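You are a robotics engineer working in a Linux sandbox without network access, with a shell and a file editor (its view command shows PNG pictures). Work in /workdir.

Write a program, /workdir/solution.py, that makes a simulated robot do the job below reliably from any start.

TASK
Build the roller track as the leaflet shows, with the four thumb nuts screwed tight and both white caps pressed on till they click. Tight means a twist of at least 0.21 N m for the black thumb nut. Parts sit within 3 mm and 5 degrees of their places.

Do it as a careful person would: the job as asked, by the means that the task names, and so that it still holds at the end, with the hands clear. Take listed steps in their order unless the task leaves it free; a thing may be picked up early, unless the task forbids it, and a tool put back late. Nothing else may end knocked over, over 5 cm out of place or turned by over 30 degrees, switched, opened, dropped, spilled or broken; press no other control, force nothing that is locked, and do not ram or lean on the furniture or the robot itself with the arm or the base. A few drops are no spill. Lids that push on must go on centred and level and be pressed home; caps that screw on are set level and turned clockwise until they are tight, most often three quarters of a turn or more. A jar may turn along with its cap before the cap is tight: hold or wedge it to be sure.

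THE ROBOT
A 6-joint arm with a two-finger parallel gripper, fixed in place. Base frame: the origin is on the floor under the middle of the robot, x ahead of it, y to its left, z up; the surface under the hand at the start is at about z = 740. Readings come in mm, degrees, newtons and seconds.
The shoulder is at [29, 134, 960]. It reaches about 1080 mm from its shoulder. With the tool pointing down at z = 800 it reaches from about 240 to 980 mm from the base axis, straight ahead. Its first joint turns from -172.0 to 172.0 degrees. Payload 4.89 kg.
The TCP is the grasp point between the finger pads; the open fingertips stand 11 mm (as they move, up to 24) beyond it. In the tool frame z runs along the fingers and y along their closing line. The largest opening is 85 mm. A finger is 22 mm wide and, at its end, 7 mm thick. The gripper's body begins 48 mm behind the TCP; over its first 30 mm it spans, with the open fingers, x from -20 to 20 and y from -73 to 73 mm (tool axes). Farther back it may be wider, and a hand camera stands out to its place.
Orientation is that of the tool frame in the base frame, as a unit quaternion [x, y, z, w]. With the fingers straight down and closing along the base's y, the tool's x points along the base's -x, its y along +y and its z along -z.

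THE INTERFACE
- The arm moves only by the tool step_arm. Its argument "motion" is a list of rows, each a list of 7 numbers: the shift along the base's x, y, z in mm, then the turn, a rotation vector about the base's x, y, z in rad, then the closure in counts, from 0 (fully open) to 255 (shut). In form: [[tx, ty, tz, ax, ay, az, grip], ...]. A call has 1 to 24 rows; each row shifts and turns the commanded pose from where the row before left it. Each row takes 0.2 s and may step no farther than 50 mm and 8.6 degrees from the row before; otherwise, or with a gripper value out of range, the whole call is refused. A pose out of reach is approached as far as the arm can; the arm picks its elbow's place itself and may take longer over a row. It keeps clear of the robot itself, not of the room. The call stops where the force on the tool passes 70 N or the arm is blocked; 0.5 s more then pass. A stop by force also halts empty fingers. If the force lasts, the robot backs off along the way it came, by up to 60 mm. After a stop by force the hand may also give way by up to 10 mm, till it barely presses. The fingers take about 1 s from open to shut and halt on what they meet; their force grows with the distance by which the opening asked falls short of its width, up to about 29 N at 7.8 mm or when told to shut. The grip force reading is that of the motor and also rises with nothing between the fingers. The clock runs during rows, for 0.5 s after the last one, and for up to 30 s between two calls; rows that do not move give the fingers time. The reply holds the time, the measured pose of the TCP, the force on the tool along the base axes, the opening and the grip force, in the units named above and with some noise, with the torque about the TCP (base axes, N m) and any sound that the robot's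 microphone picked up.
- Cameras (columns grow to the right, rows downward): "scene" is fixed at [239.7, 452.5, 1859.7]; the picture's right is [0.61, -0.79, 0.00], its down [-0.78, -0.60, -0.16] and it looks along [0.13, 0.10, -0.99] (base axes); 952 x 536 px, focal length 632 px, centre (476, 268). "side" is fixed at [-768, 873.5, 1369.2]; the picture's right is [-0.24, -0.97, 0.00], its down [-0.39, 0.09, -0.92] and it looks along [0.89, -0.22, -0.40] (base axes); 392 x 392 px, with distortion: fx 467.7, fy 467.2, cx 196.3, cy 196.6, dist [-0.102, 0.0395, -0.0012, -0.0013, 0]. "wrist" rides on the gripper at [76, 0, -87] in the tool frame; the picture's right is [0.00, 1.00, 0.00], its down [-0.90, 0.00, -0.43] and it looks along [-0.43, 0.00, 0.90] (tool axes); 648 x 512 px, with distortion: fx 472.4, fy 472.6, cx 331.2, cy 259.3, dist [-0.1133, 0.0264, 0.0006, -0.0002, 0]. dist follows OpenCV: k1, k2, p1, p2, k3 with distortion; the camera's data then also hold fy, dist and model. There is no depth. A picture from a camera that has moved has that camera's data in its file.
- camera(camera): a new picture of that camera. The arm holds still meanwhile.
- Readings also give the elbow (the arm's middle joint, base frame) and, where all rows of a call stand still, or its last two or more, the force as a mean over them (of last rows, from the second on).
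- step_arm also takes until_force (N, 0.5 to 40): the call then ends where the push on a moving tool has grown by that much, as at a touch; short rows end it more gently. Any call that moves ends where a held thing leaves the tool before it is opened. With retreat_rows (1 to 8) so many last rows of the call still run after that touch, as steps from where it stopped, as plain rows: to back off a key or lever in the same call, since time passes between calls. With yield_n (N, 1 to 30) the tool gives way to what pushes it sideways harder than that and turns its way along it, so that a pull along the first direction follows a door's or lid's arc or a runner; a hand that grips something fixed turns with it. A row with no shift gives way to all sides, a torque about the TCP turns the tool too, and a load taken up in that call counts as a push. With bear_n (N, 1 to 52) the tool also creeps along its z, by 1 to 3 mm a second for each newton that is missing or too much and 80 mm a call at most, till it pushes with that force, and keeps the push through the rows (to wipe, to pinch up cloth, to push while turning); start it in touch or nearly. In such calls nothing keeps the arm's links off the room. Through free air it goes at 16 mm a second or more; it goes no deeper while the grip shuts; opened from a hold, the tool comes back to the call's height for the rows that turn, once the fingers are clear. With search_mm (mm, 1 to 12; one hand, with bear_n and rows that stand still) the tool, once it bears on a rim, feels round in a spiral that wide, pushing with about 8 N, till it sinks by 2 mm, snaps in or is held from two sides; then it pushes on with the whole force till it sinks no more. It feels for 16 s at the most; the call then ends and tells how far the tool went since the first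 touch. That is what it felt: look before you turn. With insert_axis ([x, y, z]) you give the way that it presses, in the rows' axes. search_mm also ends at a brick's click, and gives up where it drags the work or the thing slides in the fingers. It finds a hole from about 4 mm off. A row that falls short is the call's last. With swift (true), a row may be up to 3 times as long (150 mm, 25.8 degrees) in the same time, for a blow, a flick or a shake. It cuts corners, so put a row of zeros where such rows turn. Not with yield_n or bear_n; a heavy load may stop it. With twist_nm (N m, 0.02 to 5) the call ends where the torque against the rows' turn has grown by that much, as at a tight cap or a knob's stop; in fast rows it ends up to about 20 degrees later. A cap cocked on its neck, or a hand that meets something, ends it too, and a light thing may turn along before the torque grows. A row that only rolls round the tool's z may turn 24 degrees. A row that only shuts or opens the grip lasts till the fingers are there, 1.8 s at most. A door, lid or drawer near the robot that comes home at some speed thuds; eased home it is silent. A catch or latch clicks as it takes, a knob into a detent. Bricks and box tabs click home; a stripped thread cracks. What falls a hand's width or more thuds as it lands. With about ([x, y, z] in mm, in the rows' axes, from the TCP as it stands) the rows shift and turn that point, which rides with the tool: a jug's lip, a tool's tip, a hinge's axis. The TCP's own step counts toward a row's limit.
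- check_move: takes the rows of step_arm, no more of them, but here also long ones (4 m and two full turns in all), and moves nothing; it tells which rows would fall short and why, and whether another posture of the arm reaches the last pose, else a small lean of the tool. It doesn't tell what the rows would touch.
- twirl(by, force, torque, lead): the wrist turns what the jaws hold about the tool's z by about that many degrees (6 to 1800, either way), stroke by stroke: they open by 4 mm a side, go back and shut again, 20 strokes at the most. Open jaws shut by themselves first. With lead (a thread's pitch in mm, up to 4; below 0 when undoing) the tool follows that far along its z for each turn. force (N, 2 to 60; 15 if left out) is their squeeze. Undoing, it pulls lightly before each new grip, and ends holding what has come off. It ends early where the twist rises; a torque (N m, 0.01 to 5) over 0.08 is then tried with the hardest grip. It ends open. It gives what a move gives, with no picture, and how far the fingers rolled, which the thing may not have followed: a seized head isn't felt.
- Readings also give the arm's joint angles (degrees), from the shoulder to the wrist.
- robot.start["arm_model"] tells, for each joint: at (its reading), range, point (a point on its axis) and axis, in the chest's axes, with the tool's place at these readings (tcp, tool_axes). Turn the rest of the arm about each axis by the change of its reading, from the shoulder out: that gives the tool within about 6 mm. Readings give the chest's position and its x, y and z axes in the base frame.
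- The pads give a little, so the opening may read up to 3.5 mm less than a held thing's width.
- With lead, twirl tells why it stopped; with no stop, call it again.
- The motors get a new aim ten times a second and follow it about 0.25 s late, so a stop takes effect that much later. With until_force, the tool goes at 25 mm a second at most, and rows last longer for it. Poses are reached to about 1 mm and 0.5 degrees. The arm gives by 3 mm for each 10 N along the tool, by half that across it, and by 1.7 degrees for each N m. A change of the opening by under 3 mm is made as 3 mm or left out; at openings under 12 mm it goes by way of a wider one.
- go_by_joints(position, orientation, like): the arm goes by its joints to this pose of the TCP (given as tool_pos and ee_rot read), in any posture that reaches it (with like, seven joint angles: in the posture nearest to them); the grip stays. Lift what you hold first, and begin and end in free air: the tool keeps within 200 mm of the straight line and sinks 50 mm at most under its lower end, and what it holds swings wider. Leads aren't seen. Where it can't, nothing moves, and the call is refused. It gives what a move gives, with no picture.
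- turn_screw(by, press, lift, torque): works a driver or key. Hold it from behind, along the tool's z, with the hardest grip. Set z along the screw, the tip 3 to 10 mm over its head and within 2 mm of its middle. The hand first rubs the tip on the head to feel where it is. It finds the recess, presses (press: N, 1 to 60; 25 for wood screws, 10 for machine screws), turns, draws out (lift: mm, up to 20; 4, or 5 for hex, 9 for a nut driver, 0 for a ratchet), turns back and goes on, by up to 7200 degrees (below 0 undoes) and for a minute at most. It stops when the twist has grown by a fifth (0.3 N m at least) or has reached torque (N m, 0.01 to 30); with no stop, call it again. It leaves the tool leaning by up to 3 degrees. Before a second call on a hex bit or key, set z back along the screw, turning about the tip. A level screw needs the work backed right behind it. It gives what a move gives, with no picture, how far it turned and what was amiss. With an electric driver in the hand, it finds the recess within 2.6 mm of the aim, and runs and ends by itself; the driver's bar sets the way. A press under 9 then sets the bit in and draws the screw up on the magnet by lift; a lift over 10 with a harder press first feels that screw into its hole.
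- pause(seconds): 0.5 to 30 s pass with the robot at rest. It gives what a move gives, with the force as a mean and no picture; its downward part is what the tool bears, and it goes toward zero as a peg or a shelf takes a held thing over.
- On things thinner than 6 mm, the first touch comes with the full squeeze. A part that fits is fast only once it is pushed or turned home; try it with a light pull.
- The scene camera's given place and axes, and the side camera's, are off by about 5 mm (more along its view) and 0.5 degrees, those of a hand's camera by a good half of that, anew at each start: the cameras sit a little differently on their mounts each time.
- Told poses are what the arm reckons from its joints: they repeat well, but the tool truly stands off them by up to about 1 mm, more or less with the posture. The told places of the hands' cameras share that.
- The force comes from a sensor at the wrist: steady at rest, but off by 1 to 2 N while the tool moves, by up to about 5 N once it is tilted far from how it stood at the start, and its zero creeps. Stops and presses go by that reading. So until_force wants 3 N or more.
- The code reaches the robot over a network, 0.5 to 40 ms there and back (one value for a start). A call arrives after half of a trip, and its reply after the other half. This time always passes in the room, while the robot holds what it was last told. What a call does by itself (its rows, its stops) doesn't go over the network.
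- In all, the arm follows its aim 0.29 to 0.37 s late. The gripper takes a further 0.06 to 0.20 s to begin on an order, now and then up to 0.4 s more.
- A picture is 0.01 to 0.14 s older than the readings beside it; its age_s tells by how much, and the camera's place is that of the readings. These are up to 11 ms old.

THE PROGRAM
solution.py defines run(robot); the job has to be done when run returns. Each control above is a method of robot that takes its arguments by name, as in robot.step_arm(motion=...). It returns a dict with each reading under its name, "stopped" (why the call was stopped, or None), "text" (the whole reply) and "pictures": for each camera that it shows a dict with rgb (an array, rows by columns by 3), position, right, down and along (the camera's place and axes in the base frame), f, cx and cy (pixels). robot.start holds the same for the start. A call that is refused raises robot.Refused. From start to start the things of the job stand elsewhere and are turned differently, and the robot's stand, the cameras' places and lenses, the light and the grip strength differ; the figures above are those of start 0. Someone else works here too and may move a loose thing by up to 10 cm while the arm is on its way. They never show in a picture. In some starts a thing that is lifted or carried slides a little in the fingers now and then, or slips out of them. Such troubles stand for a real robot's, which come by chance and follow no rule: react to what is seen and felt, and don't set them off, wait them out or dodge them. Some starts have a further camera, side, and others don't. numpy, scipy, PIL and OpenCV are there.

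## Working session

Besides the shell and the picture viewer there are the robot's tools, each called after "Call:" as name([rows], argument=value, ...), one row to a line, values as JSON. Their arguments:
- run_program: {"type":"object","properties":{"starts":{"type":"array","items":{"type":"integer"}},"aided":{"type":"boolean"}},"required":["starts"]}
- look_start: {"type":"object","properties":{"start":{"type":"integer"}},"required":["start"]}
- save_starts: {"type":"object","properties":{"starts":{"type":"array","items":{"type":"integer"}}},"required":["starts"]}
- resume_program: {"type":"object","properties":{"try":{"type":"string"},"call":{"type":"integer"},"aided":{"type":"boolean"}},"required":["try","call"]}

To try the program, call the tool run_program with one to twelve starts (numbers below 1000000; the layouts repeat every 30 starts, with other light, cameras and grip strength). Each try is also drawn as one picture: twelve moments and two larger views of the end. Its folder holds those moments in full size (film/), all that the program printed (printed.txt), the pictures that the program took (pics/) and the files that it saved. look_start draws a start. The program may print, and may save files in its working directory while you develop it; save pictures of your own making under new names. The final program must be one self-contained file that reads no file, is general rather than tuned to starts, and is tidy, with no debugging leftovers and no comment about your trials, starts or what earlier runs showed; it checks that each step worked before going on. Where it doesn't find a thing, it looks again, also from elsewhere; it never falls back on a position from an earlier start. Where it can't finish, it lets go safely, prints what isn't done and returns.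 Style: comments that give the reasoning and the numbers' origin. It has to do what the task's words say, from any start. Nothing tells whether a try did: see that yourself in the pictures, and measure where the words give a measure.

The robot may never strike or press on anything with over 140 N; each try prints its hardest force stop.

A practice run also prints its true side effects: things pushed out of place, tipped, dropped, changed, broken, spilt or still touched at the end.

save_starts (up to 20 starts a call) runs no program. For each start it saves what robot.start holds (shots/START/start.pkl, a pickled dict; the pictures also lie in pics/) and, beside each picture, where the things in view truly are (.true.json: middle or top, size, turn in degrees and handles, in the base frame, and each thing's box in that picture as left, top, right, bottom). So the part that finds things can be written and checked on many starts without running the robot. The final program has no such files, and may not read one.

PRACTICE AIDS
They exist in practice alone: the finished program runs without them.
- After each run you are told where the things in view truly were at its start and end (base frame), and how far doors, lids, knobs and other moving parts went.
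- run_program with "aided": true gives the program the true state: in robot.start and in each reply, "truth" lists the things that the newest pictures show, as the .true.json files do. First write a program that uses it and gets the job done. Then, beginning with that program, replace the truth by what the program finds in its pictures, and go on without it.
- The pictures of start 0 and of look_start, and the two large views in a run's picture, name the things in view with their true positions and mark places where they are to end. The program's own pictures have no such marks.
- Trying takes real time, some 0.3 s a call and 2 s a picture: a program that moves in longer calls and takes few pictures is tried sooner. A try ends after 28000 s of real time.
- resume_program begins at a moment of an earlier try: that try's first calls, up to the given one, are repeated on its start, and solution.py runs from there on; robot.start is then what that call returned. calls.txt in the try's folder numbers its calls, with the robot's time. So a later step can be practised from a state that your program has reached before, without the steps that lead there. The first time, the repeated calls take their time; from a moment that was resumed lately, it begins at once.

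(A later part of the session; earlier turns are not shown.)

View /tmp/m12.png

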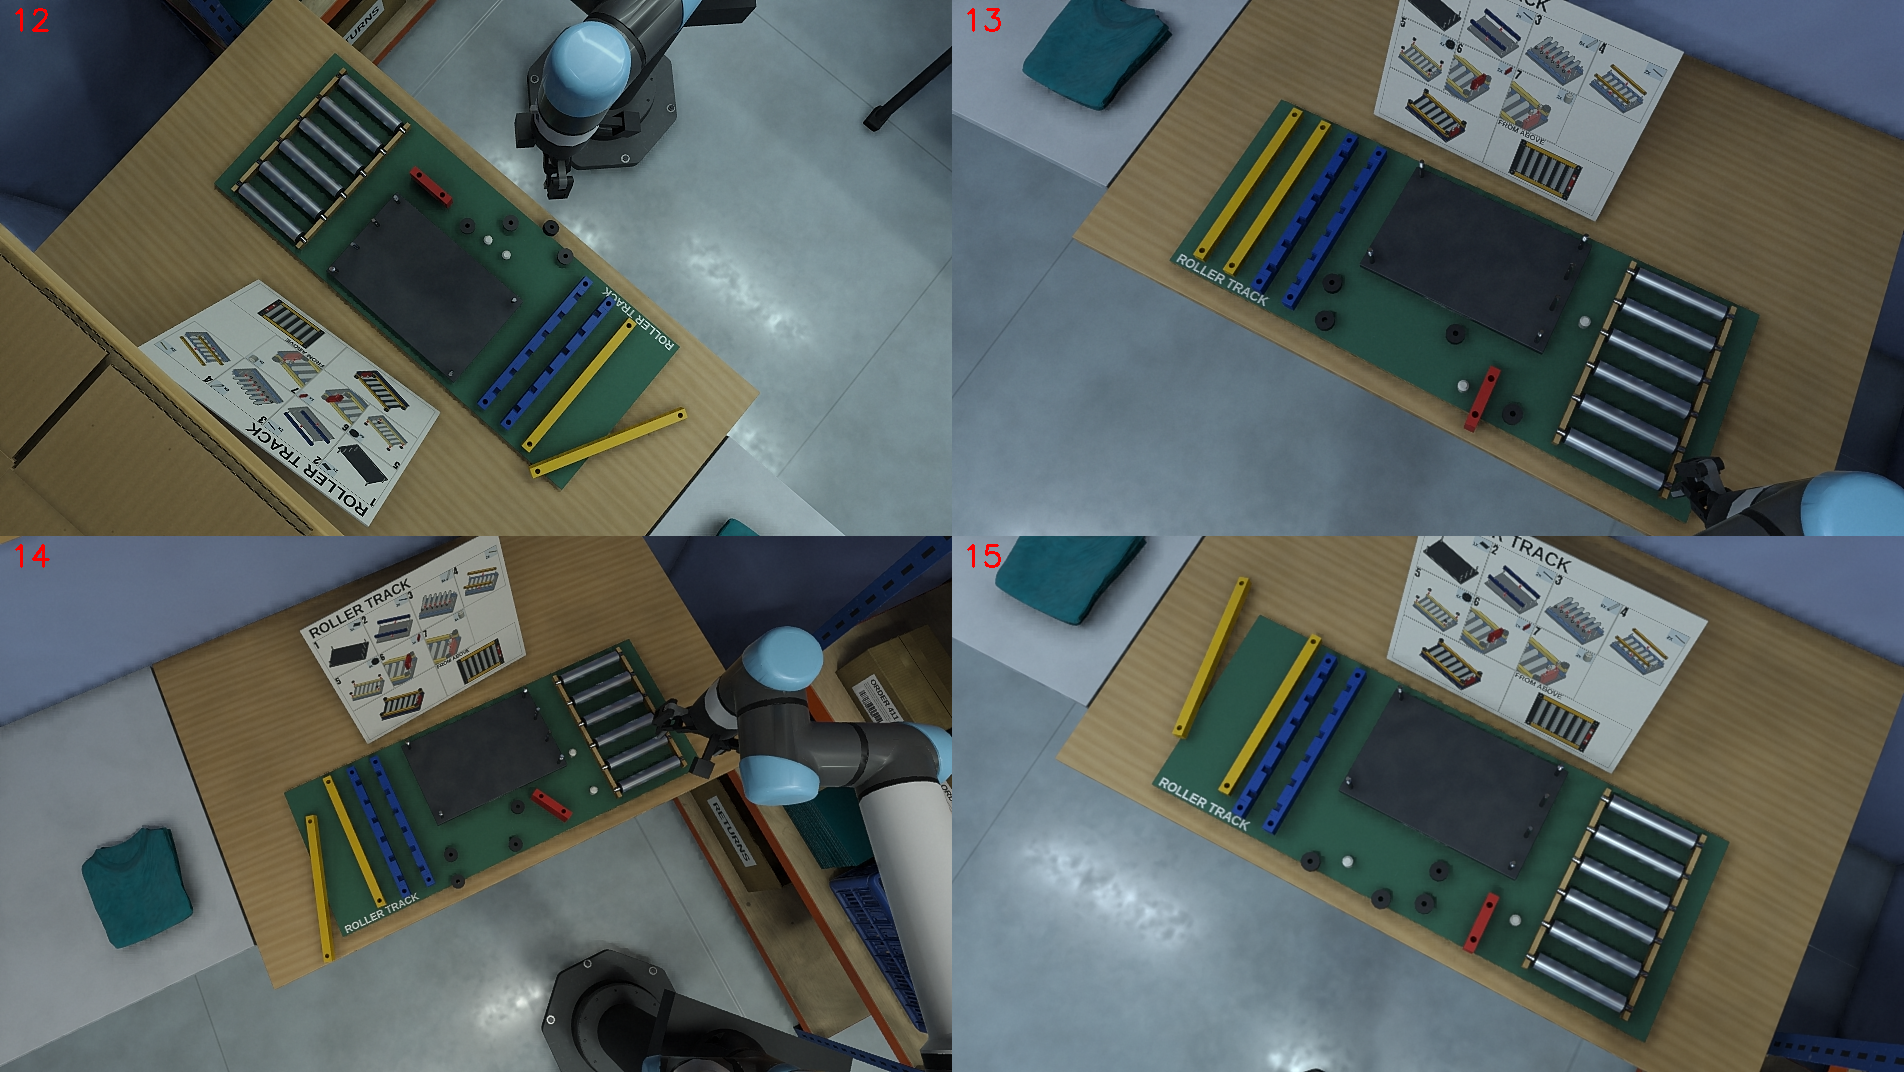

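```bash
mkdir -p /workdir/dev; cd /workdir; cat > dev/rect.py <<'E'
import pickle,numpy as np,cv2,json,glob
def proj(p,P):
    d=P-p['position']; z=d@p['along']; x=d@p['right']/z; y=d@p['down']/z
    if 'dist' in p:
        k1,k2,p1,p2,k3=p['dist']; r2=x*x+y*y; g=1+k1*r2+k2*r2*r2+k3*r2**3
        x,y=x*g+2*p1*x*y+p2*(r2+2*x*x), y*g+p1*(r2+2*y*y)+2*p2*x*y
    return np.stack([p['cx']+p['f']*x,p['cy']+p.get('fy',p['f'])*y],-1)
ims=[]
for s in range(30):
    d=pickle.load(open(f'shots/{s}/start.pkl','rb'))
    T=json.load(open(f'shots/{s}/pics/000_scene.true.json'))['things']
    R=np.array([t['centre'] for t in T if t['name']=='track roller'])
    c=R.mean(0); v=(R[-1]-R[0])[:2]; v/=np.linalg.norm(v); 
    if v@c[:2]<0: v=-v
    u=np.array([v[1],-v[0]])
    print(s,c.round(),np.degrees(np.arctan2(v[1],v[0])).round(1), 'robot in frame', (-c[:2]@u).round(), (-c[:2]@v).round(), 'hand', ((np.array(d['tool_pos'][:2])-c[:2])@np.array([u,v]).T).round(), d['ee_rot'],d['joint angles'])
    U,V=np.meshgrid(np.arange(-860,160,1.6),np.arange(300,-240,-1.6))
    P=np.dstack([c[0]+U*u[0]+V*v[0],c[1]+U*u[1]+V*v[1],np.full(U.shape,755)])
    q=proj(d['pictures']['scene'],P).astype(np.float32)
    im=cv2.remap(d['pictures']['scene']['rgb'][...,::-1],q[...,0],q[...,1],cv2.INTER_CUBIC)
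    cv2.putText(im,str(s),(10,30),0,1,(0,0,255),2)
    ims.append(im)
ims=ims[15:]
cv2.imwrite('/tmp/r.png',np.vstack([np.hstack(ims[i:i+3]) for i in range(0,15,3)]))
E
python3 dev/rect.py
```

```text
0 [678. 317. 766.] 45.0 robot in frame -255.0 -703.0 hand [ -85. -203.] [-0.001, 1.0, 0.0, 0.0] [13.0, -4.1, 0.0, 103.7, 99.6, 90.1, 13.0]
1 [819. 388. 766.] 45.0 robot in frame -305.0 -854.0 hand [ -52. -394.] [0.0, 1.0, 0.0, 0.0] [1.5, -5.3, 0.0, 104.3, 99.0, 90.0, 1.5]
2 [784. 282. 766.] 45.0 robot in frame -355.0 -753.0 hand [-206. -280.] [0.0, 1.0, 0.0, 0.001] [13.6, -8.8, 0.0, 106.5, 97.8, 90.0, 13.5]
3 [748. 317. 766.] 44.9 robot in frame -303.0 -754.0 hand [-597. -363.] [0.001, 1.0, -0.001, 0.0] [72.8, -1.6, 0.0, 107.3, 105.7, 90.1, 72.9]
4 [713. 282. 766.] 45.0 robot in frame -305.0 -703.0 hand [-420. -139.] [0.0, 1.0, 0.0, 0.0] [47.6, 5.5, 0.0, 93.3, 98.8, 90.0, 47.6]
5 [713. 423. 766.] 45.0 robot in frame -205.0 -804.0 hand [-173. -248.] [0.0, 1.0, 0.0, 0.0] [31.0, 2.8, 0.0, 104.6, 107.5, 90.0, 31.0]
6 [784. 423. 766.] 45.0 robot in frame -255.0 -854.0 hand [-384. -264.] [0.0, 1.0, 0.0, 0.0] [48.9, 9.3, 0.0, 88.3, 97.6, 90.0, 48.9]
7 [748. 388. 766.] 44.9 robot in frame -253.0 -804.0 hand [-549. -429.] [0.0, 1.0, 0.0, 0.0] [73.9, -1.6, 0.0, 111.9, 110.3, 90.0, 73.9]
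8 [642. 282. 766.] 44.9 robot in frame -253.0 -654.0 hand [  19. -184.] [-0.001, 1.0, 0.001, 0.001] [0.5, -2.2, 0.0, 104.4, 102.3, 89.9, 0.4]
9 [854. 352. 766.] 45.0 robot in frame -355.0 -853.0 hand [-551. -457.] [0.0, 1.0, 0.0, 0.0] [60.6, -11.4, 0.0, 109.2, 97.9, 90.0, 60.6]
10 [607. 317. 766.] 45.0 robot in frame -205.0 -654.0 hand [-604. -218.] [0.0, 1.0, 0.0, 0.0] [80.2, 13.7, 0.0, 93.0, 106.6, 90.0, 80.2]
11 [748. 388. 766.] 44.9 robot in frame -253.0 -804.0 hand [-114. -382.] [0.0, 1.0, 0.0, 0.001] [10.5, -16.9, 0.0, 110.6, 93.8, 90.0, 10.5]
12 [713. 352. 766.] 45.1 robot in frame -257.0 -753.0 hand [-344. -194.] [-0.001, 1.0, 0.0, 0.0] [44.6, 3.9, 0.0, 95.9, 99.7, 90.0, 44.6]
13 [678. 388. 766.] 45.0 robot in frame -205.0 -753.0 hand [  62. -226.] [0.001, 1.0, 0.0, 0.0] [5.6, 5.6, 0.0, 100.7, 106.3, 90.0, 5.7]
14 [678. 388. 766.] 45.0 robot in frame -205.0 -753.0 hand [ -31. -147.] [0.0, 1.0, 0.0, 0.001] [18.6, 10.8, 0.0, 91.1, 102.0, 90.0, 18.5]
15 [713. 352. 766.] 45.1 robot in frame -257.0 -753.0 hand [  68. -297.] [0.0, 1.0, 0.0, 0.0] [-4.7, 1.0, 0.0, 105.7, 106.7, 90.0, -4.7]
16 [642. 352. 766.] 45.0 robot in frame -205.0 -704.0 hand [-506. -342.] [0.0, 1.0, 0.0, 0.0] [75.4, -3.1, 0.0, 111.4, 108.2, 90.0, 75.4]
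17 [748. 388. 766.] 44.9 robot in frame -253.0 -804.0 hand [-368. -370.] [0.0, 1.0, -0.001, 0.0] [48.3, -11.7, 0.0, 110.7, 98.9, 90.1, 48.3]
18 [713. 352. 766.] 45.1 robot in frame -257.0 -753.0 hand [-693. -330.] [0.0, 1.0, 0.001, 0.0] [84.0, 14.9, 0.0, 83.9, 98.9, 90.0, 84.0]
19 [748. 317. 766.] 44.9 robot in frame -303.0 -754.0 hand [  23. -245.] [0.001, 1.0, 0.0, 0.0] [-0.6, 6.5, 0.0, 96.8, 103.3, 90.0, -0.5]
20 [784. 352. 766.] 45.1 robot in frame -307.0 -803.0 hand [-255. -172.] [0.001, 1.0, 0.0, 0.0] [31.0, 11.2, 0.0, 84.8, 96.0, 90.0, 31.1]
21 [678. 388. 766.] 45.0 robot in frame -205.0 -753.0 hand [ -80. -150.] [0.0, 1.0, 0.0, -0.001] [22.9, 10.4, 0.0, 96.5, 106.8, 90.0, 23.0]
22 [678. 388. 766.] 45.0 robot in frame -205.0 -753.0 hand [-502. -267.] [0.0, 1.0, 0.0, 0.0] [68.5, 9.1, 0.0, 98.0, 107.1, 90.0, 68.5]
23 [678. 317. 766.] 45.0 robot in frame -255.0 -703.0 hand [-545. -295.] [0.001, 1.0, 0.0, 0.0] [71.5, 0.0, 0.0, 106.8, 106.9, 90.0, 71.6]
24 [784. 352. 766.] 45.1 robot in frame -307.0 -803.0 hand [   3. -256.] [0.0, 1.0, 0.0, 0.0] [3.7, 10.7, 0.0, 95.7, 106.4, 90.0, 3.7]
25 [748. 388. 766.] 44.9 robot in frame -253.0 -804.0 hand [-455. -271.] [-0.001, 1.0, 0.001, 0.0] [57.2, 5.6, 0.0, 90.6, 96.2, 90.0, 57.1]
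26 [572. 352. 766.] 45.0 robot in frame -155.0 -653.0 hand [-493. -244.] [0.0, 1.0, 0.0, 0.0] [76.4, 3.6, 0.0, 97.2, 100.8, 90.0, 76.4]
27 [642. 282. 766.] 44.9 robot in frame -253.0 -654.0 hand [-440. -216.] [0.0, 1.0, 0.0, 0.0] [57.9, -4.9, 0.0, 112.7, 107.8, 90.0, 57.9]
28 [678. 317. 766.] 45.0 robot in frame -255.0 -703.0 hand [ -78. -190.] [0.0, 1.0, 0.0, 0.001] [13.2, -2.2, 0.0, 101.1, 99.0, 90.0, 13.3]
29 [678. 317. 766.] 45.0 robot in frame -255.0 -703.0 hand [-514. -315.] [0.0, 1.0, 0.0, 0.0] [69.1, -6.1, 0.0, 107.4, 101.3, 90.0, 69.2]
```

View /tmp/r.png

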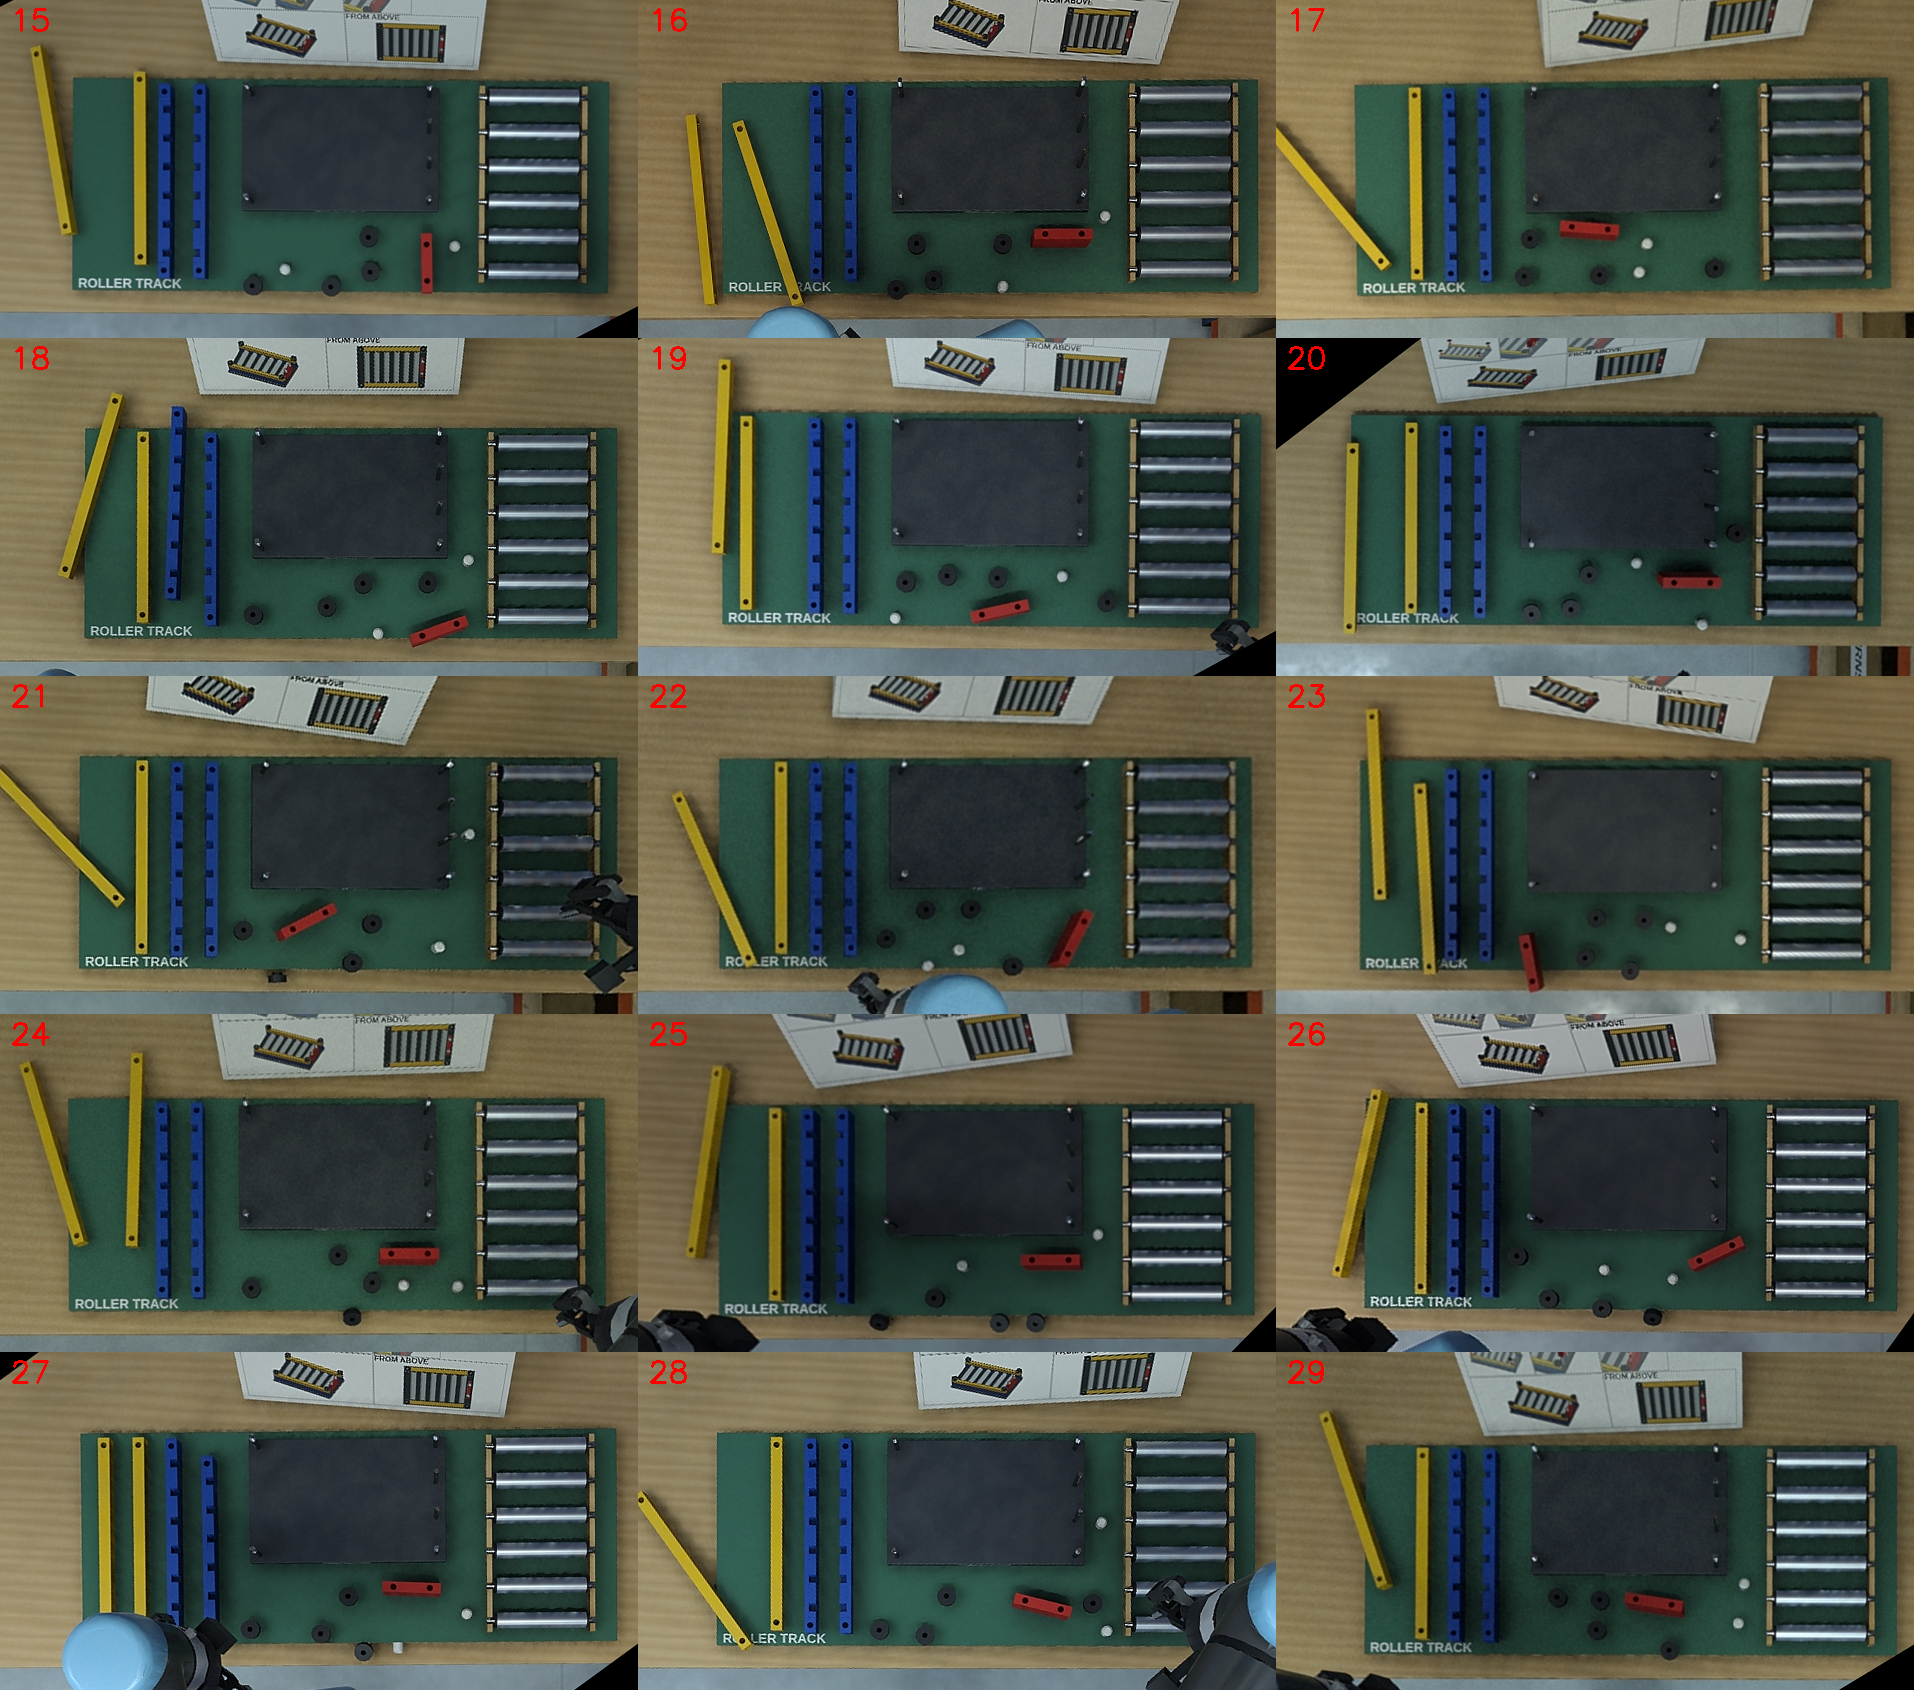

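```bash
cd /workdir; cat > dev/base.py <<'E'
import numpy as np, cv2, pickle, time
from scipy.spatial.transform import Rotation as Rot
def down(psi):
    p=np.radians(psi); c,s=np.cos(p),np.sin(p)
    return np.array([[-c,-s,0],[-s,c,0],[0,0,-1.]])
CAM=np.array([76,0,-87.])
ALONG=np.array([-0.431,0,0.9023])
class Arm:
    def __init__(s,robot):
        s.r=robot; s.last=robot.start; s.p=np.array(s.last['tool_pos'],float); s.R=Rot.from_quat(s.last['ee_rot']).as_matrix(); s.g=0; s.n=0
    def rows(s,p,R,step=45,turn=8.0):
        d=np.array(p,float)-s.p; w=Rot.from_matrix(R@s.R.T).as_rotvec()
        n=int(max(1,np.ceil(np.linalg.norm(d)/step),np.ceil(np.degrees(np.linalg.norm(w))/turn)))
        return [[*(d/n),*(w/n),s.g] for _ in range(n)]
    def go(s,p,R=None,step=45,turn=8.0,show=False,**kw):
        R=s.R if R is None else R
        rows=s.rows(p,R,step,turn)
        for i in range(0,len(rows),24):
            s.last=s.r.step_arm(motion=[[float(x) for x in r] for r in rows[i:i+24]],**kw)
        s.p=np.array(p,float); s.R=R
        e=np.array(s.last['tool_pos'])-s.p
        if show or s.last['stopped'] or np.linalg.norm(e)>2: print('go',np.round(p,1),'err',e.round(1),s.last['text'])
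        return s.last
    def pic(s,name,cam='wrist'):
        r=s.r.camera(camera=cam); p=r['pictures'][cam]
        pickle.dump((p,{k:v for k,v in r.items() if k!='pictures'}),open(f'{name}.pkl','wb'))
        return p
    def look(s,target,dist,psi,pitch=0):
        # pitch: 0 = tool straight down; -25.5 = camera straight down
        R0=down(psi); R=Rot.from_rotvec(-R0[:,1]*np.radians(pitch)).as_matrix()@R0
        p=np.array(target)-R@ALONG*dist-R@CAM
        return p,R
E
cat > solution.py <<'E'
import sys; sys.path.insert(0,'/workdir/dev')
from base import *
def run(robot):
    import os; print(os.getcwd(), os.listdir('.'))
    print([m for m in dir(robot) if not m.startswith('_')])
    a=Arm(robot)
    c=np.array([678,317,0.]); u=np.array([1,-1,0])/2**.5; v=np.array([1,1,0])/2**.5; z=np.array([0,0,1.])
    W=lambda U,V,Z: c+U*u+V*v+Z*z
    views=[('leaf0',W(-300,290,860),400,45,20),('leafL',W(-400,310,900),260,45,20),('leafR',W(-200,310,900),260,45,20),('leafB',W(-300,250,810),260,45,20),
      ('plate',W(-316,60,760),330,45,0),('pins',W(-175,60,780),200,-45,0),('pins2',W(-175,60,780),200,45,0),('roll',W(-60,0,770),200,45,0),
      ('nutside',W(-274-2,-186,755),170,45,0),('nutside2',W(-274,-186,755),170,135,0),('stop',W(-262,-77,770),200,45,0),('rail',W(-560,-60,770),200,135,0),('rail2',W(-560,-60,770),200,45,0)]
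    for n,t,d,psi,pitch in views:
        p,R=a.look(t,d,psi,pitch)
        t0=time.time()
        r=a.go(p,R,show=n=='leaf0'); t1=time.time()
        a.pic(n); print(n,p.round(),r['joint angles'],list(r.get('pictures',{})),t1-t0,time.time()-t1)
E
```

```text
(no output)
```

Call:
run_program(starts=[0])

```text
start 0: the program ran to its end; ended at 31 s after 26 calls; force stops 0; side effects: none; picture: runs/003_start0/film.png
truly, at the start (base frame, mm): notched rail middle [306.0, 688.0, 764.0], turned -135.0 degrees; guide bar middle [191.0, 731.0, 760.0], turned -136.0 degrees; notched rail middle [267.0, 727.0, 764.0], turned 45.0 degrees; guide bar middle [207.0, 868.0, 760.0], turned -147.0 degrees; track roller middle [581.0, 220.0, 766.0], turned 45.0 degrees; track roller middle [619.0, 259.0, 766.0], turned 45.0 degrees; track roller middle [658.0, 298.0, 766.0], turned 45.0 degrees; track roller middle [697.0, 337.0, 766.0], turned 45.0 degrees; track roller middle [736.0, 375.0, 766.0], turned 45.0 degrees; track roller middle [775.0, 414.0, 766.0], turned 45.0 degrees; end stop middle [438.0, 448.0, 775.0], turned -147.0 degrees; black thumb nut middle [290.0, 441.0, 755.0], turned -51.0 degrees; black thumb nut middle [330.0, 515.0, 760.0], turned -28.0 degrees; black thumb nut middle [244.0, 521.0, 760.0], turned -172.0 degrees; black thumb nut middle [374.0, 436.0, 760.0], turned -45.0 degrees; pin cap middle [491.0, 286.0, 760.0], turned 89.0 degrees
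truly, at the end (base frame, mm): notched rail middle [306.0, 688.0, 764.0], turned -135.0 degrees; guide bar middle [191.0, 731.0, 760.0], turned -136.0 degrees; notched rail middle [267.0, 727.0, 764.0], turned 45.0 degrees; guide bar middle [207.0, 868.0, 760.0], turned -147.0 degrees; track roller middle [581.0, 220.0, 766.0], turned 45.0 degrees; track roller middle [619.0, 259.0, 766.0], turned 45.0 degrees; track roller middle [658.0, 298.0, 766.0], turned 45.0 degrees; track roller middle [697.0, 337.0, 766.0], turned 45.0 degrees; track roller middle [736.0, 375.0, 766.0], turned 45.0 degrees; track roller middle [775.0, 414.0, 766.0], turned 45.0 degrees; end stop middle [438.0, 448.0, 775.0], turned -147.0 degrees; black thumb nut middle [290.0, 441.0, 755.0], turned -51.0 degrees; black thumb nut middle [330.0, 515.0, 760.0], turned -28.0 degrees; black thumb nut middle [244.0, 521.0, 760.0], turned -172.0 degrees; black thumb nut middle [374.0, 436.0, 760.0], turned -45.0 degrees; pin cap middle [491.0, 286.0, 760.0], turned 89.0 degrees
/workdir/runs/003_start0 ['.link', 'solution.py', 'printed.txt', 'pics']
['Refused', 'start']
go [ 540.6  603.9 1084.4] err [ 0.2 -0.1 -0. ] clock: 2.5
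tool_pos: [540.8, 603.8, 1084.4]
ee_rot: [-0.376, 0.911, 0.064, 0.159]
ft_force: [-0.2, 0.1, 0.8]
ft_torque: [-0.02, -0.01, 0.0]
opening: 85.2
grip_force: 0.0
joint angles: [41.1, 27.5, 0.0, 71.2, 118.3, 88.9, -3.6]
elbow: [203.0, 134.2, 1337.0]
joints allow a turn about the tool's z of: [170.0, -170.0]
chest position: [0.1, -0.1, 960.0]
chest axes: [[1.0, 0.0001, 0.0], [-0.0001, 1.0, 0.0], [0.0, 0.0, 1.0]]
leaf0 [ 541.  604. 1084.] [41.1, 27.5, 0.0, 71.2, 118.3, 88.9, -3.6] [] 0.7595465183258057 0.648261308670044
leafL [ 555.  759. 1026.] [48.8, 50.9, 0.0, 40.2, 110.9, 91.5, 3.7] [] 0.42377543449401855 0.5122299194335938
leafR [ 696.  618. 1026.] [34.5, 46.5, 0.0, 48.1, 114.3, 86.4, -9.8] [] 0.4759867191314697 0.6418266296386719
leafB [583. 646. 936.] [41.4, 41.3, 0.0, 71.1, 132.5, 89.0, -3.2] [] 0.4273214340209961 0.4848639965057373
plate [450. 536. 971.] [42.3, 25.0, 0.0, 84.7, 109.8, 90.0, -2.7] [] 0.4523046016693115 0.5362696647644043
pins [589. 490. 873.] [32.0, 37.9, 0.0, 79.2, 116.9, 89.8, 77.1] [] 0.8160936832427979 0.7113392353057861
pins2 [589. 476. 873.] [31.1, 36.6, 0.0, 81.6, 118.3, 90.0, -14.1] [] 0.8188295364379883 0.5544157028198242
roll [628. 352. 863.] [20.2, 32.1, 0.0, 91.0, 123.3, 89.8, -24.9] [] 0.3783855438232422 0.5342152118682861
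nutside [353. 383. 821.] [36.5, 15.9, 0.0, 125.2, 141.3, 90.2, -8.6] [] 0.5701496601104736 0.6661646366119385
nutside2 [351. 381. 821.] [36.3, 15.6, 0.0, 125.4, 141.0, 89.8, -98.5] [] 0.8323047161102295 0.6131455898284912
stop [431. 441. 863.] [36.5, 21.8, 0.0, 107.4, 129.0, 90.0, -8.5] [] 0.8676955699920654 0.7521629333496094
go [246.8 663.3 863.5] err [-0.6  1.8  0.9] clock: 27.4
tool_pos: [246.2, 665.1, 864.4]
ee_rot: [0.923, -0.384, 0.001, 0.002]
ft_force: [0.4, -0.1, 0.3]
ft_torque: [0.04, 0.04, -0.01]
opening: 85.2
grip_force: 0.1
joint angles: [63.2, 34.8, 0.0, 86.3, 120.9, 90.1, -71.6]
elbow: [163.0, 220.2, 1309.0]
joints allow a turn about the tool's z of: [240.0, -100.0]
chest position: [0.1, -0.1, 960.0]
chest axes: [[1.0, 0.0001, 0.0], [-0.0001, 1.0, 0.0], [0.0, 0.0, 1.0]]
rail [247. 663. 863.] [63.2, 34.8, 0.0, 86.3, 120.9, 90.1, -71.6] [] 0.892268180847168 0.5882923603057861
rail2 [232. 663. 863.] [64.2, 34.3, 0.0, 87.1, 121.4, 90.1, 19.1] [] 0.8312435150146484 0.7487895488739014
```

```bash
cd /workdir; ls runs/003_start0 runs/003_start0/*/; cat runs/003_start0/calls.txt | head; cat > dev/mont.py <<'E'
import sys,pickle,cv2,numpy as np
# mont.py out cols scale files...
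out,cols,sc=sys.argv[1],int(sys.argv[2]),float(sys.argv[3]); ims=[]
for f in sys.argv[4:]:
    im=pickle.load(open(f,'rb'))[0]['rgb'][...,::-1] if f.endswith('.pkl') else cv2.imread(f)
    if im.shape[:2]==(512,648): im=im[::-1,::-1]
    im=cv2.resize(np.ascontiguousarray(im),None,fx=sc,fy=sc,interpolation=cv2.INTER_CUBIC if sc>1 else cv2.INTER_AREA)
    if ims and im.shape!=ims[0].shape: im=cv2.resize(im,ims[0].shape[1::-1])
    cv2.putText(im,f.split('/')[-1],(5,20),0,0.6,(0,0,255),2); ims.append(im)
while len(ims)%cols: ims.append(ims[0]*0)
cv2.imwrite(out,np.vstack([np.hstack(ims[i:i+cols]) for i in range(0,len(ims),cols)]))
E
cd runs/003_start0; python3 ../../dev/mont.py /tmp/a.png 2 1.5 leaf*.pkl;  python3 ../../dev/mont.py /tmp/b.png 3 1 plate.pkl pins*.pkl roll.pkl nut*.pkl stop.pkl rail*.pkl
```

```text
runs/003_start0:
calls.txt
film
film.png
leaf0.pkl
leafB.pkl
leafL.pkl
leafR.pkl
nutside.pkl
nutside2.pkl
pics
pins.pkl
pins2.pkl
plate.pkl
printed.txt
rail.pkl
rail2.pkl
roll.pkl
solution.py
stop.pkl

runs/003_start0/film/:
00_0s.png
01_6s.png
02_6s.png
03_12s.png
04_12s.png
05_18s.png
06_18s.png
07_24s.png
08_24s.png
09_30s.png
10_30s.png
11_31s.png

runs/003_start0/pics/:
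000_scene.json
000_scene.png
000_side.json
000_side.png
000_wrist.json
000_wrist.png
002_wrist.json
002_wrist.png
004_wrist.json
004_wrist.png
007_wrist.json
007_wrist.png
009_wrist.json
009_wrist.png
011_wrist.json
011_wrist.png
014_wrist.json
014_wrist.png
016_wrist.json
016_wrist.png
018_wrist.json
018_wrist.png
021_wrist.json
021_wrist.png
023_wrist.json
023_wrist.png
026_wrist.json
026_wrist.png
028_wrist.json
028_wrist.png
031_wrist.json
031_wrist.png
1 2.5 s step_arm
2 2.5 s camera
3 4.0 s step_arm
4 4.0 s camera
5 5.6 s step_arm
6 5.7 s camera
7 7.1 s step_arm
8 7.1 s camera
9 8.7 s step_arm
10 8.8 s camera
```

View /tmp/a.png

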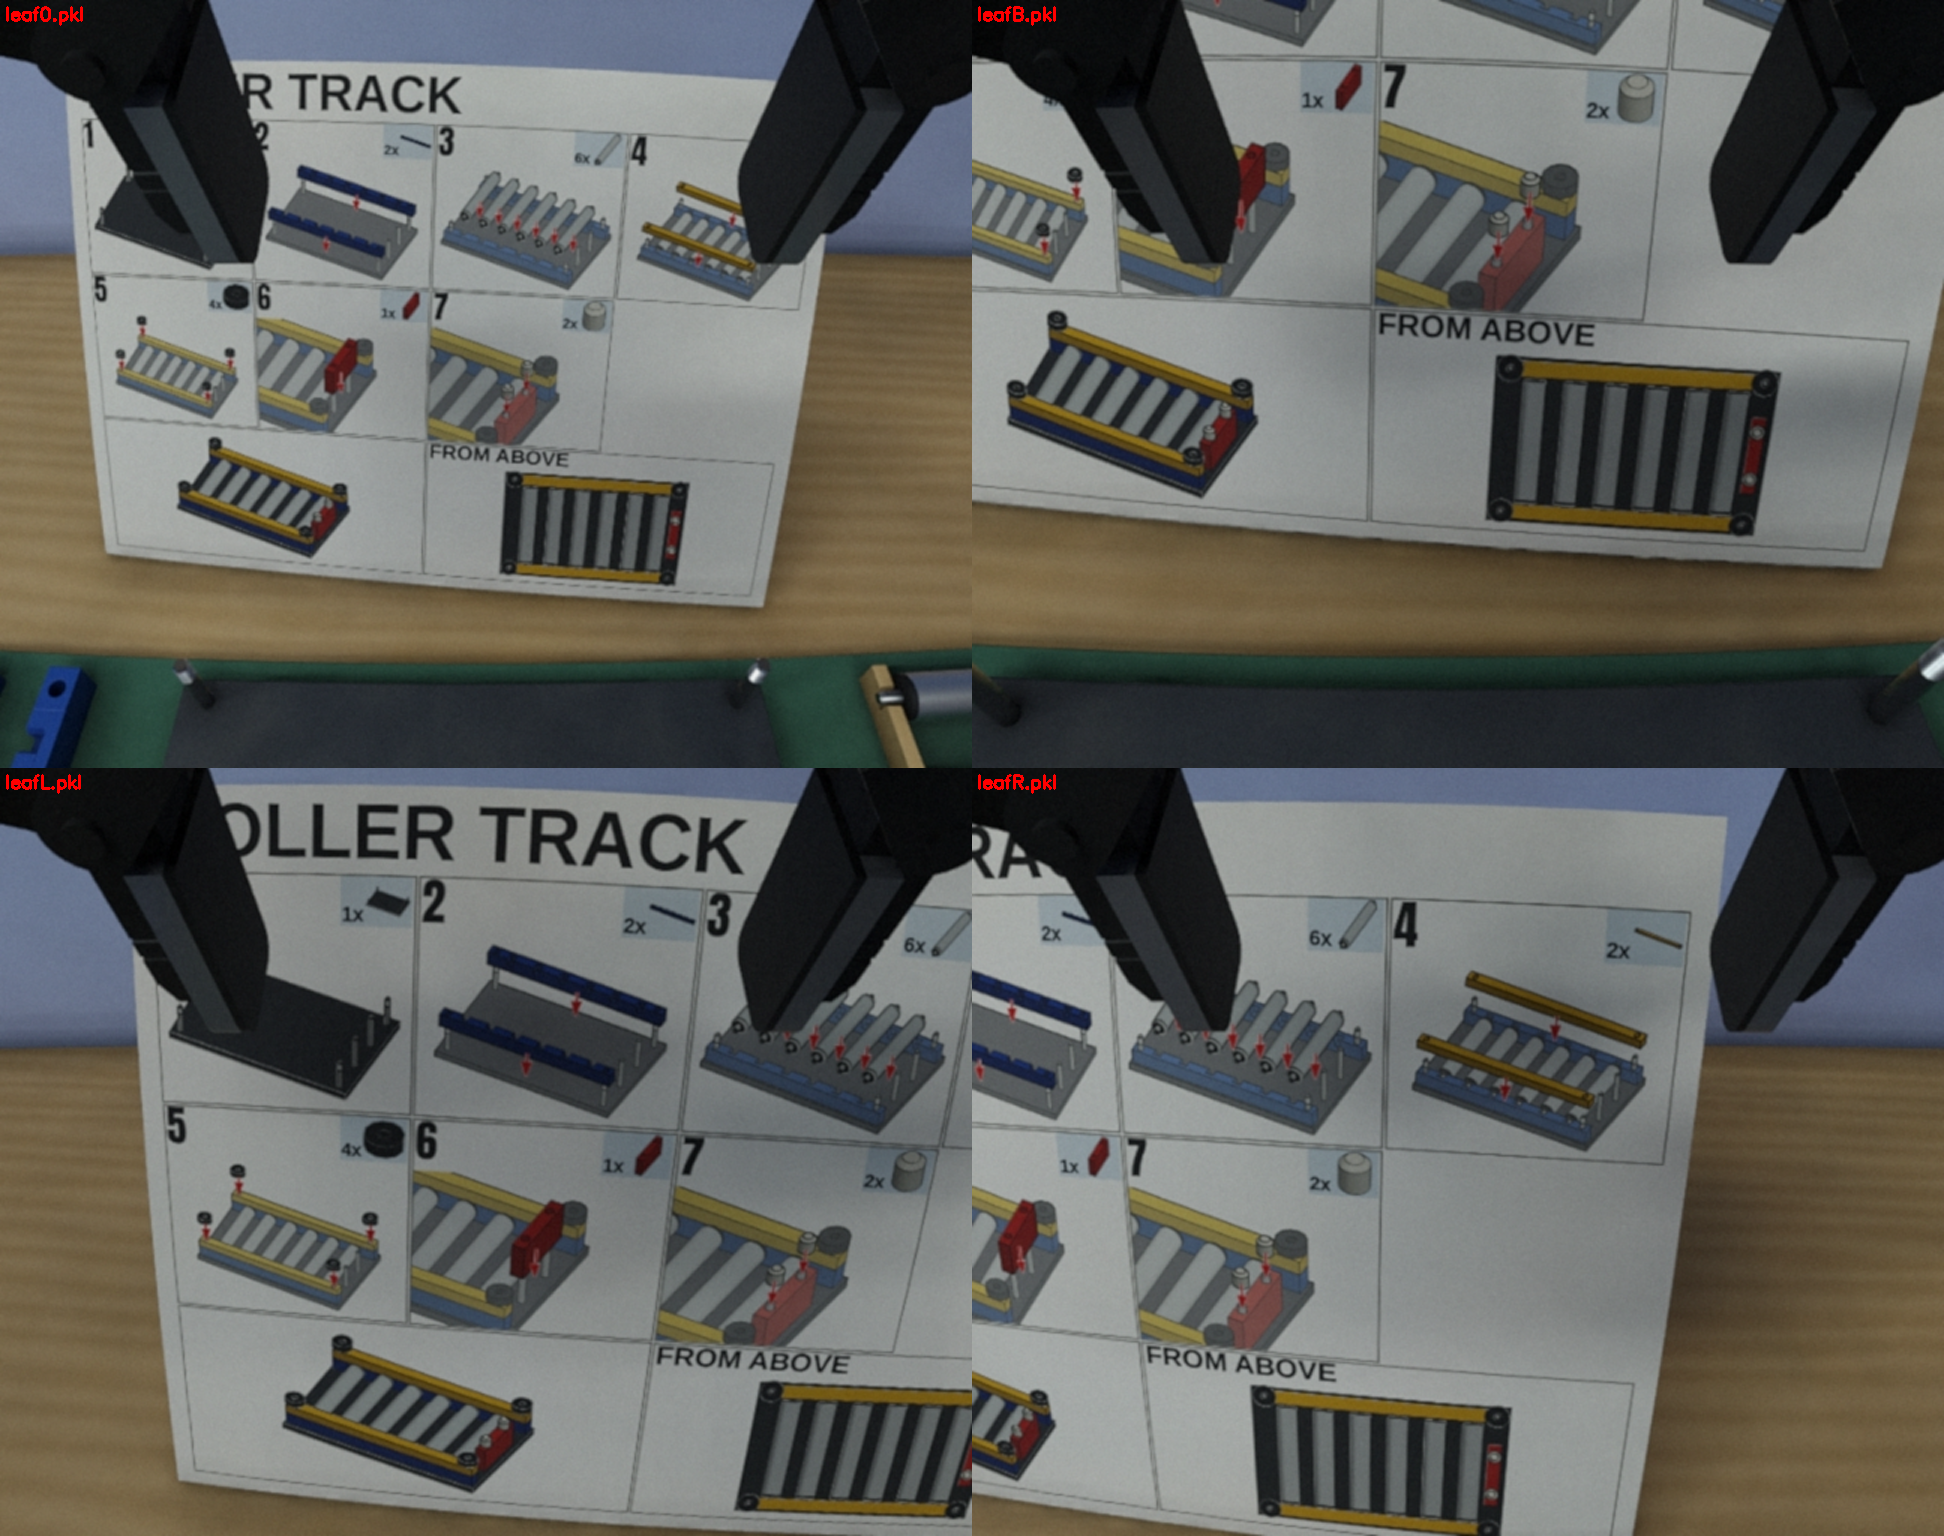

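View /tmp/b.png

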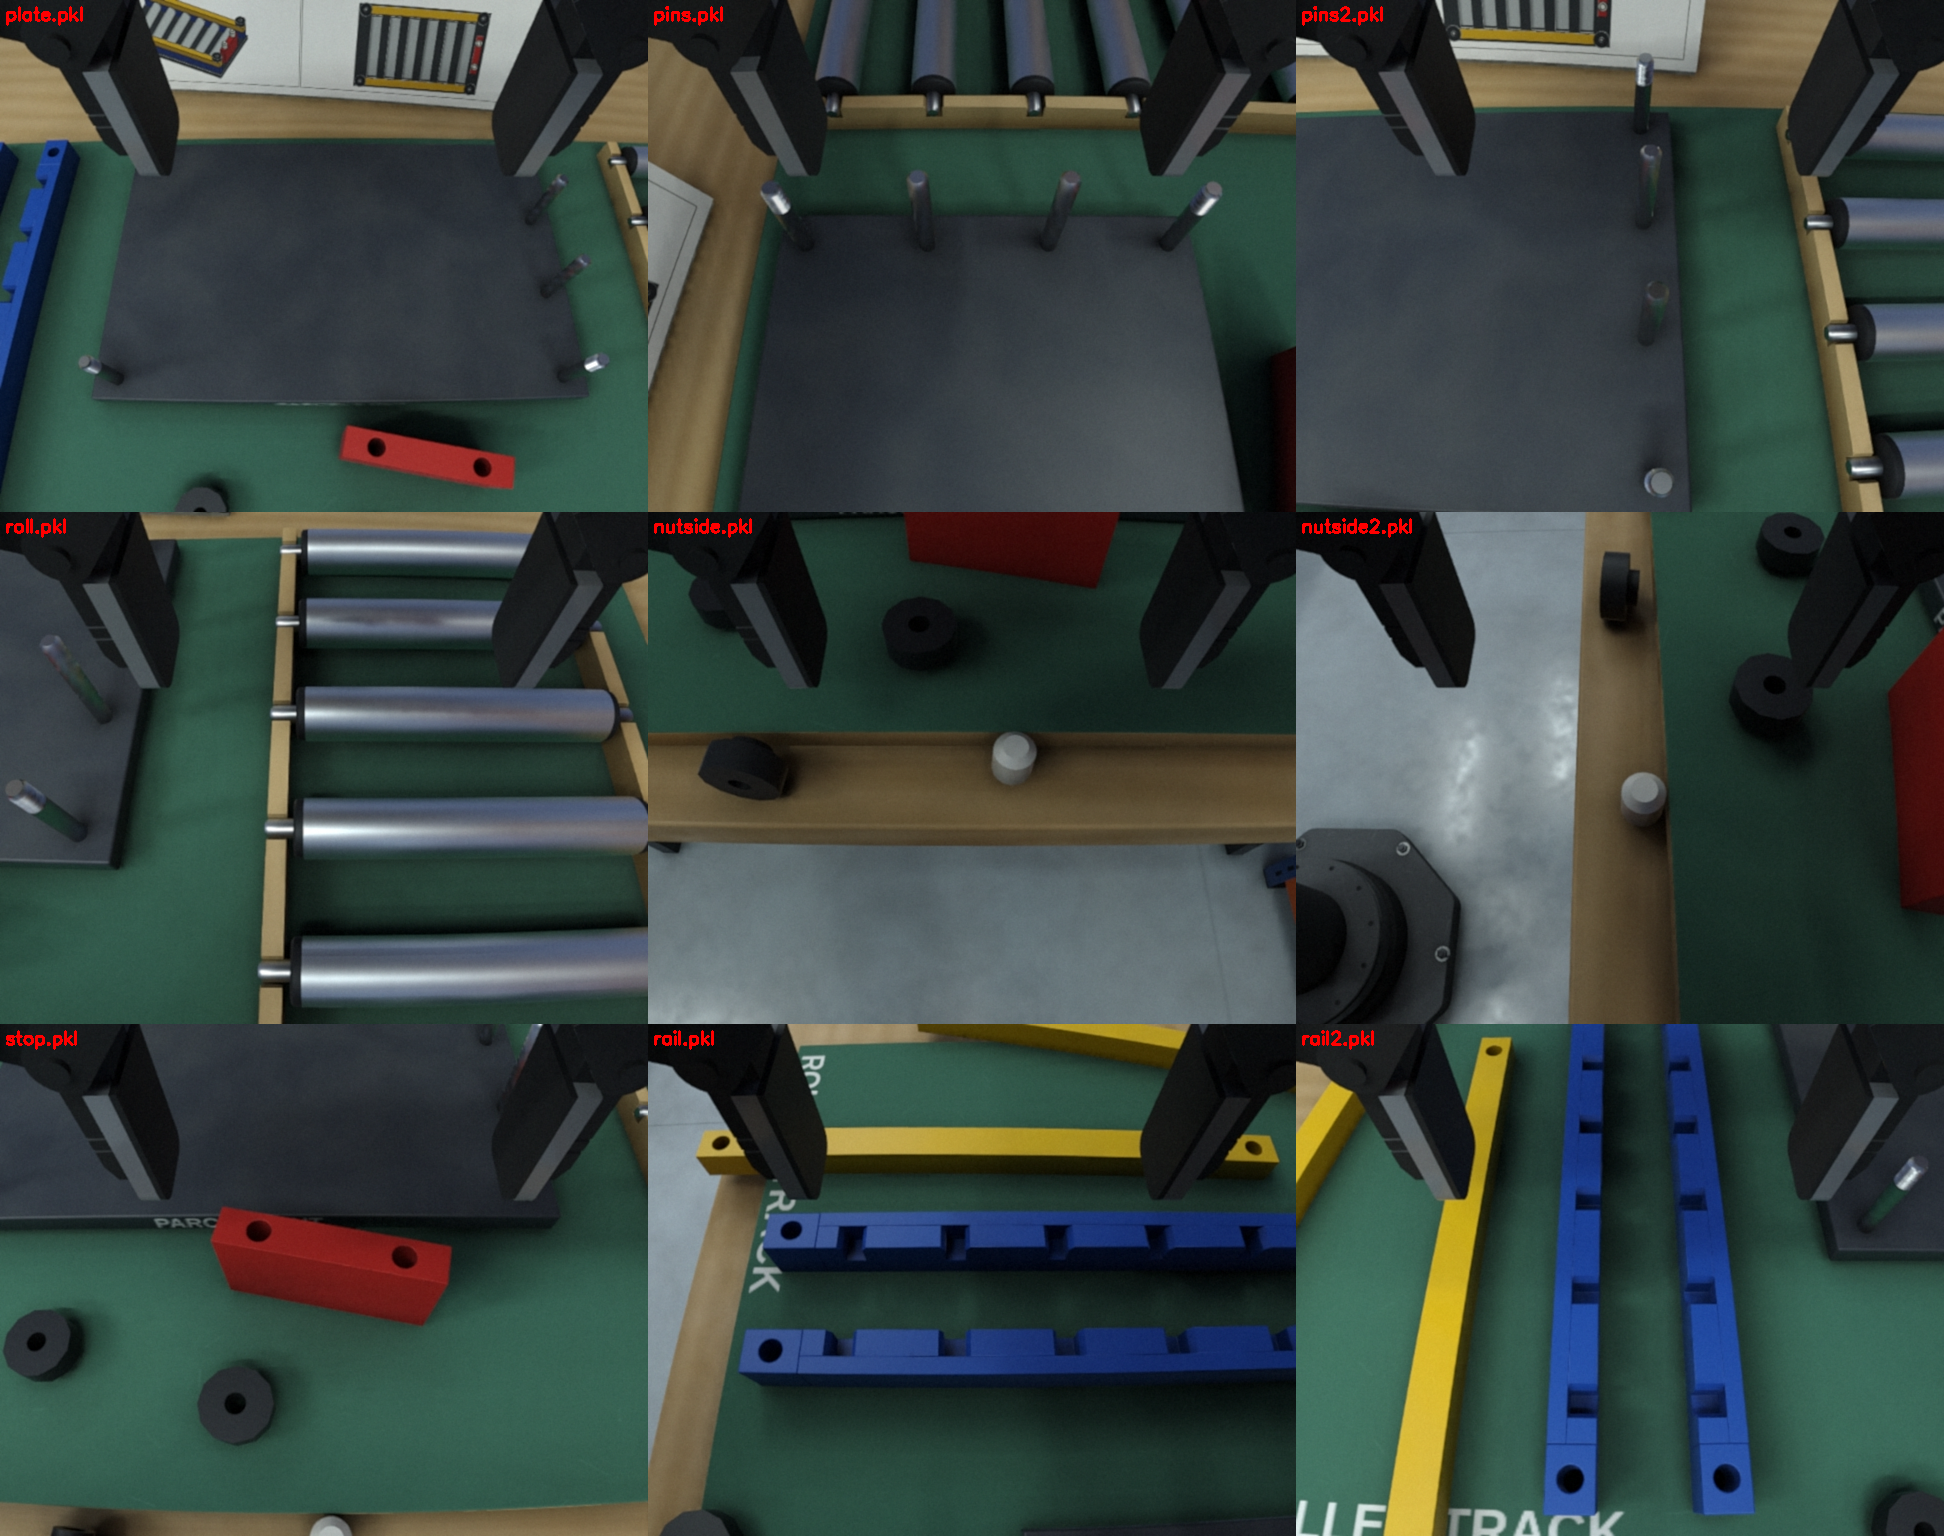

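```bash
cd /workdir/runs/003_start0; cat > ../../dev/crop.py <<'E'
import sys,pickle,cv2,numpy as np
# crop.py out cols scale gamma  file:x:y:w:h ...   (coordinates in the picture turned by 180 degrees)
out,cols,sc,g=sys.argv[1],int(sys.argv[2]),float(sys.argv[3]),float(sys.argv[4]); ims=[]
for a in sys.argv[5:]:
    f,x,y,w,h=a.split(':'); x,y,w,h=map(int,(x,y,w,h))
    im=pickle.load(open(f,'rb'))[0]['rgb'][...,::-1] if f.endswith('.pkl') else cv2.imread(f)
    if im.shape[:2]==(512,648): im=im[::-1,::-1]
    im=(255*(im[y:y+h,x:x+w]/255.)**g).astype(np.uint8)
    ims.append(cv2.resize(im,None,fx=sc,fy=sc,interpolation=cv2.INTER_CUBIC))
while len(ims)%cols: ims.append(ims[0]*0)
cv2.imwrite(out,np.vstack([np.hstack(ims[i:i+cols]) for i in range(0,len(ims),cols)]))
E
python3 ../../dev/crop.py /tmp/a.png 3 4 0.6 nutside2.pkl:260:10:150:120 nutside2.pkl:280:230:150:120 nutside.pkl:30:200:150:120 pins.pkl:90:160:200:120 2>/dev/null; python3 ../../dev/crop.py /tmp/a.png 3 4 0.6 nutside2.pkl:260:10:150:120 nutside2.pkl:280:230:150:120 nutside.pkl:30:200:150:120 pins.pkl:90:160:150:120 pins.pkl:380:150:150:120 rail.pkl:90:175:150:120 rail2.pkl:220:370:150:120 stop.pkl:160:320:150:120 roll.pkl:230:270:150:120
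```

```text
(no output)
```

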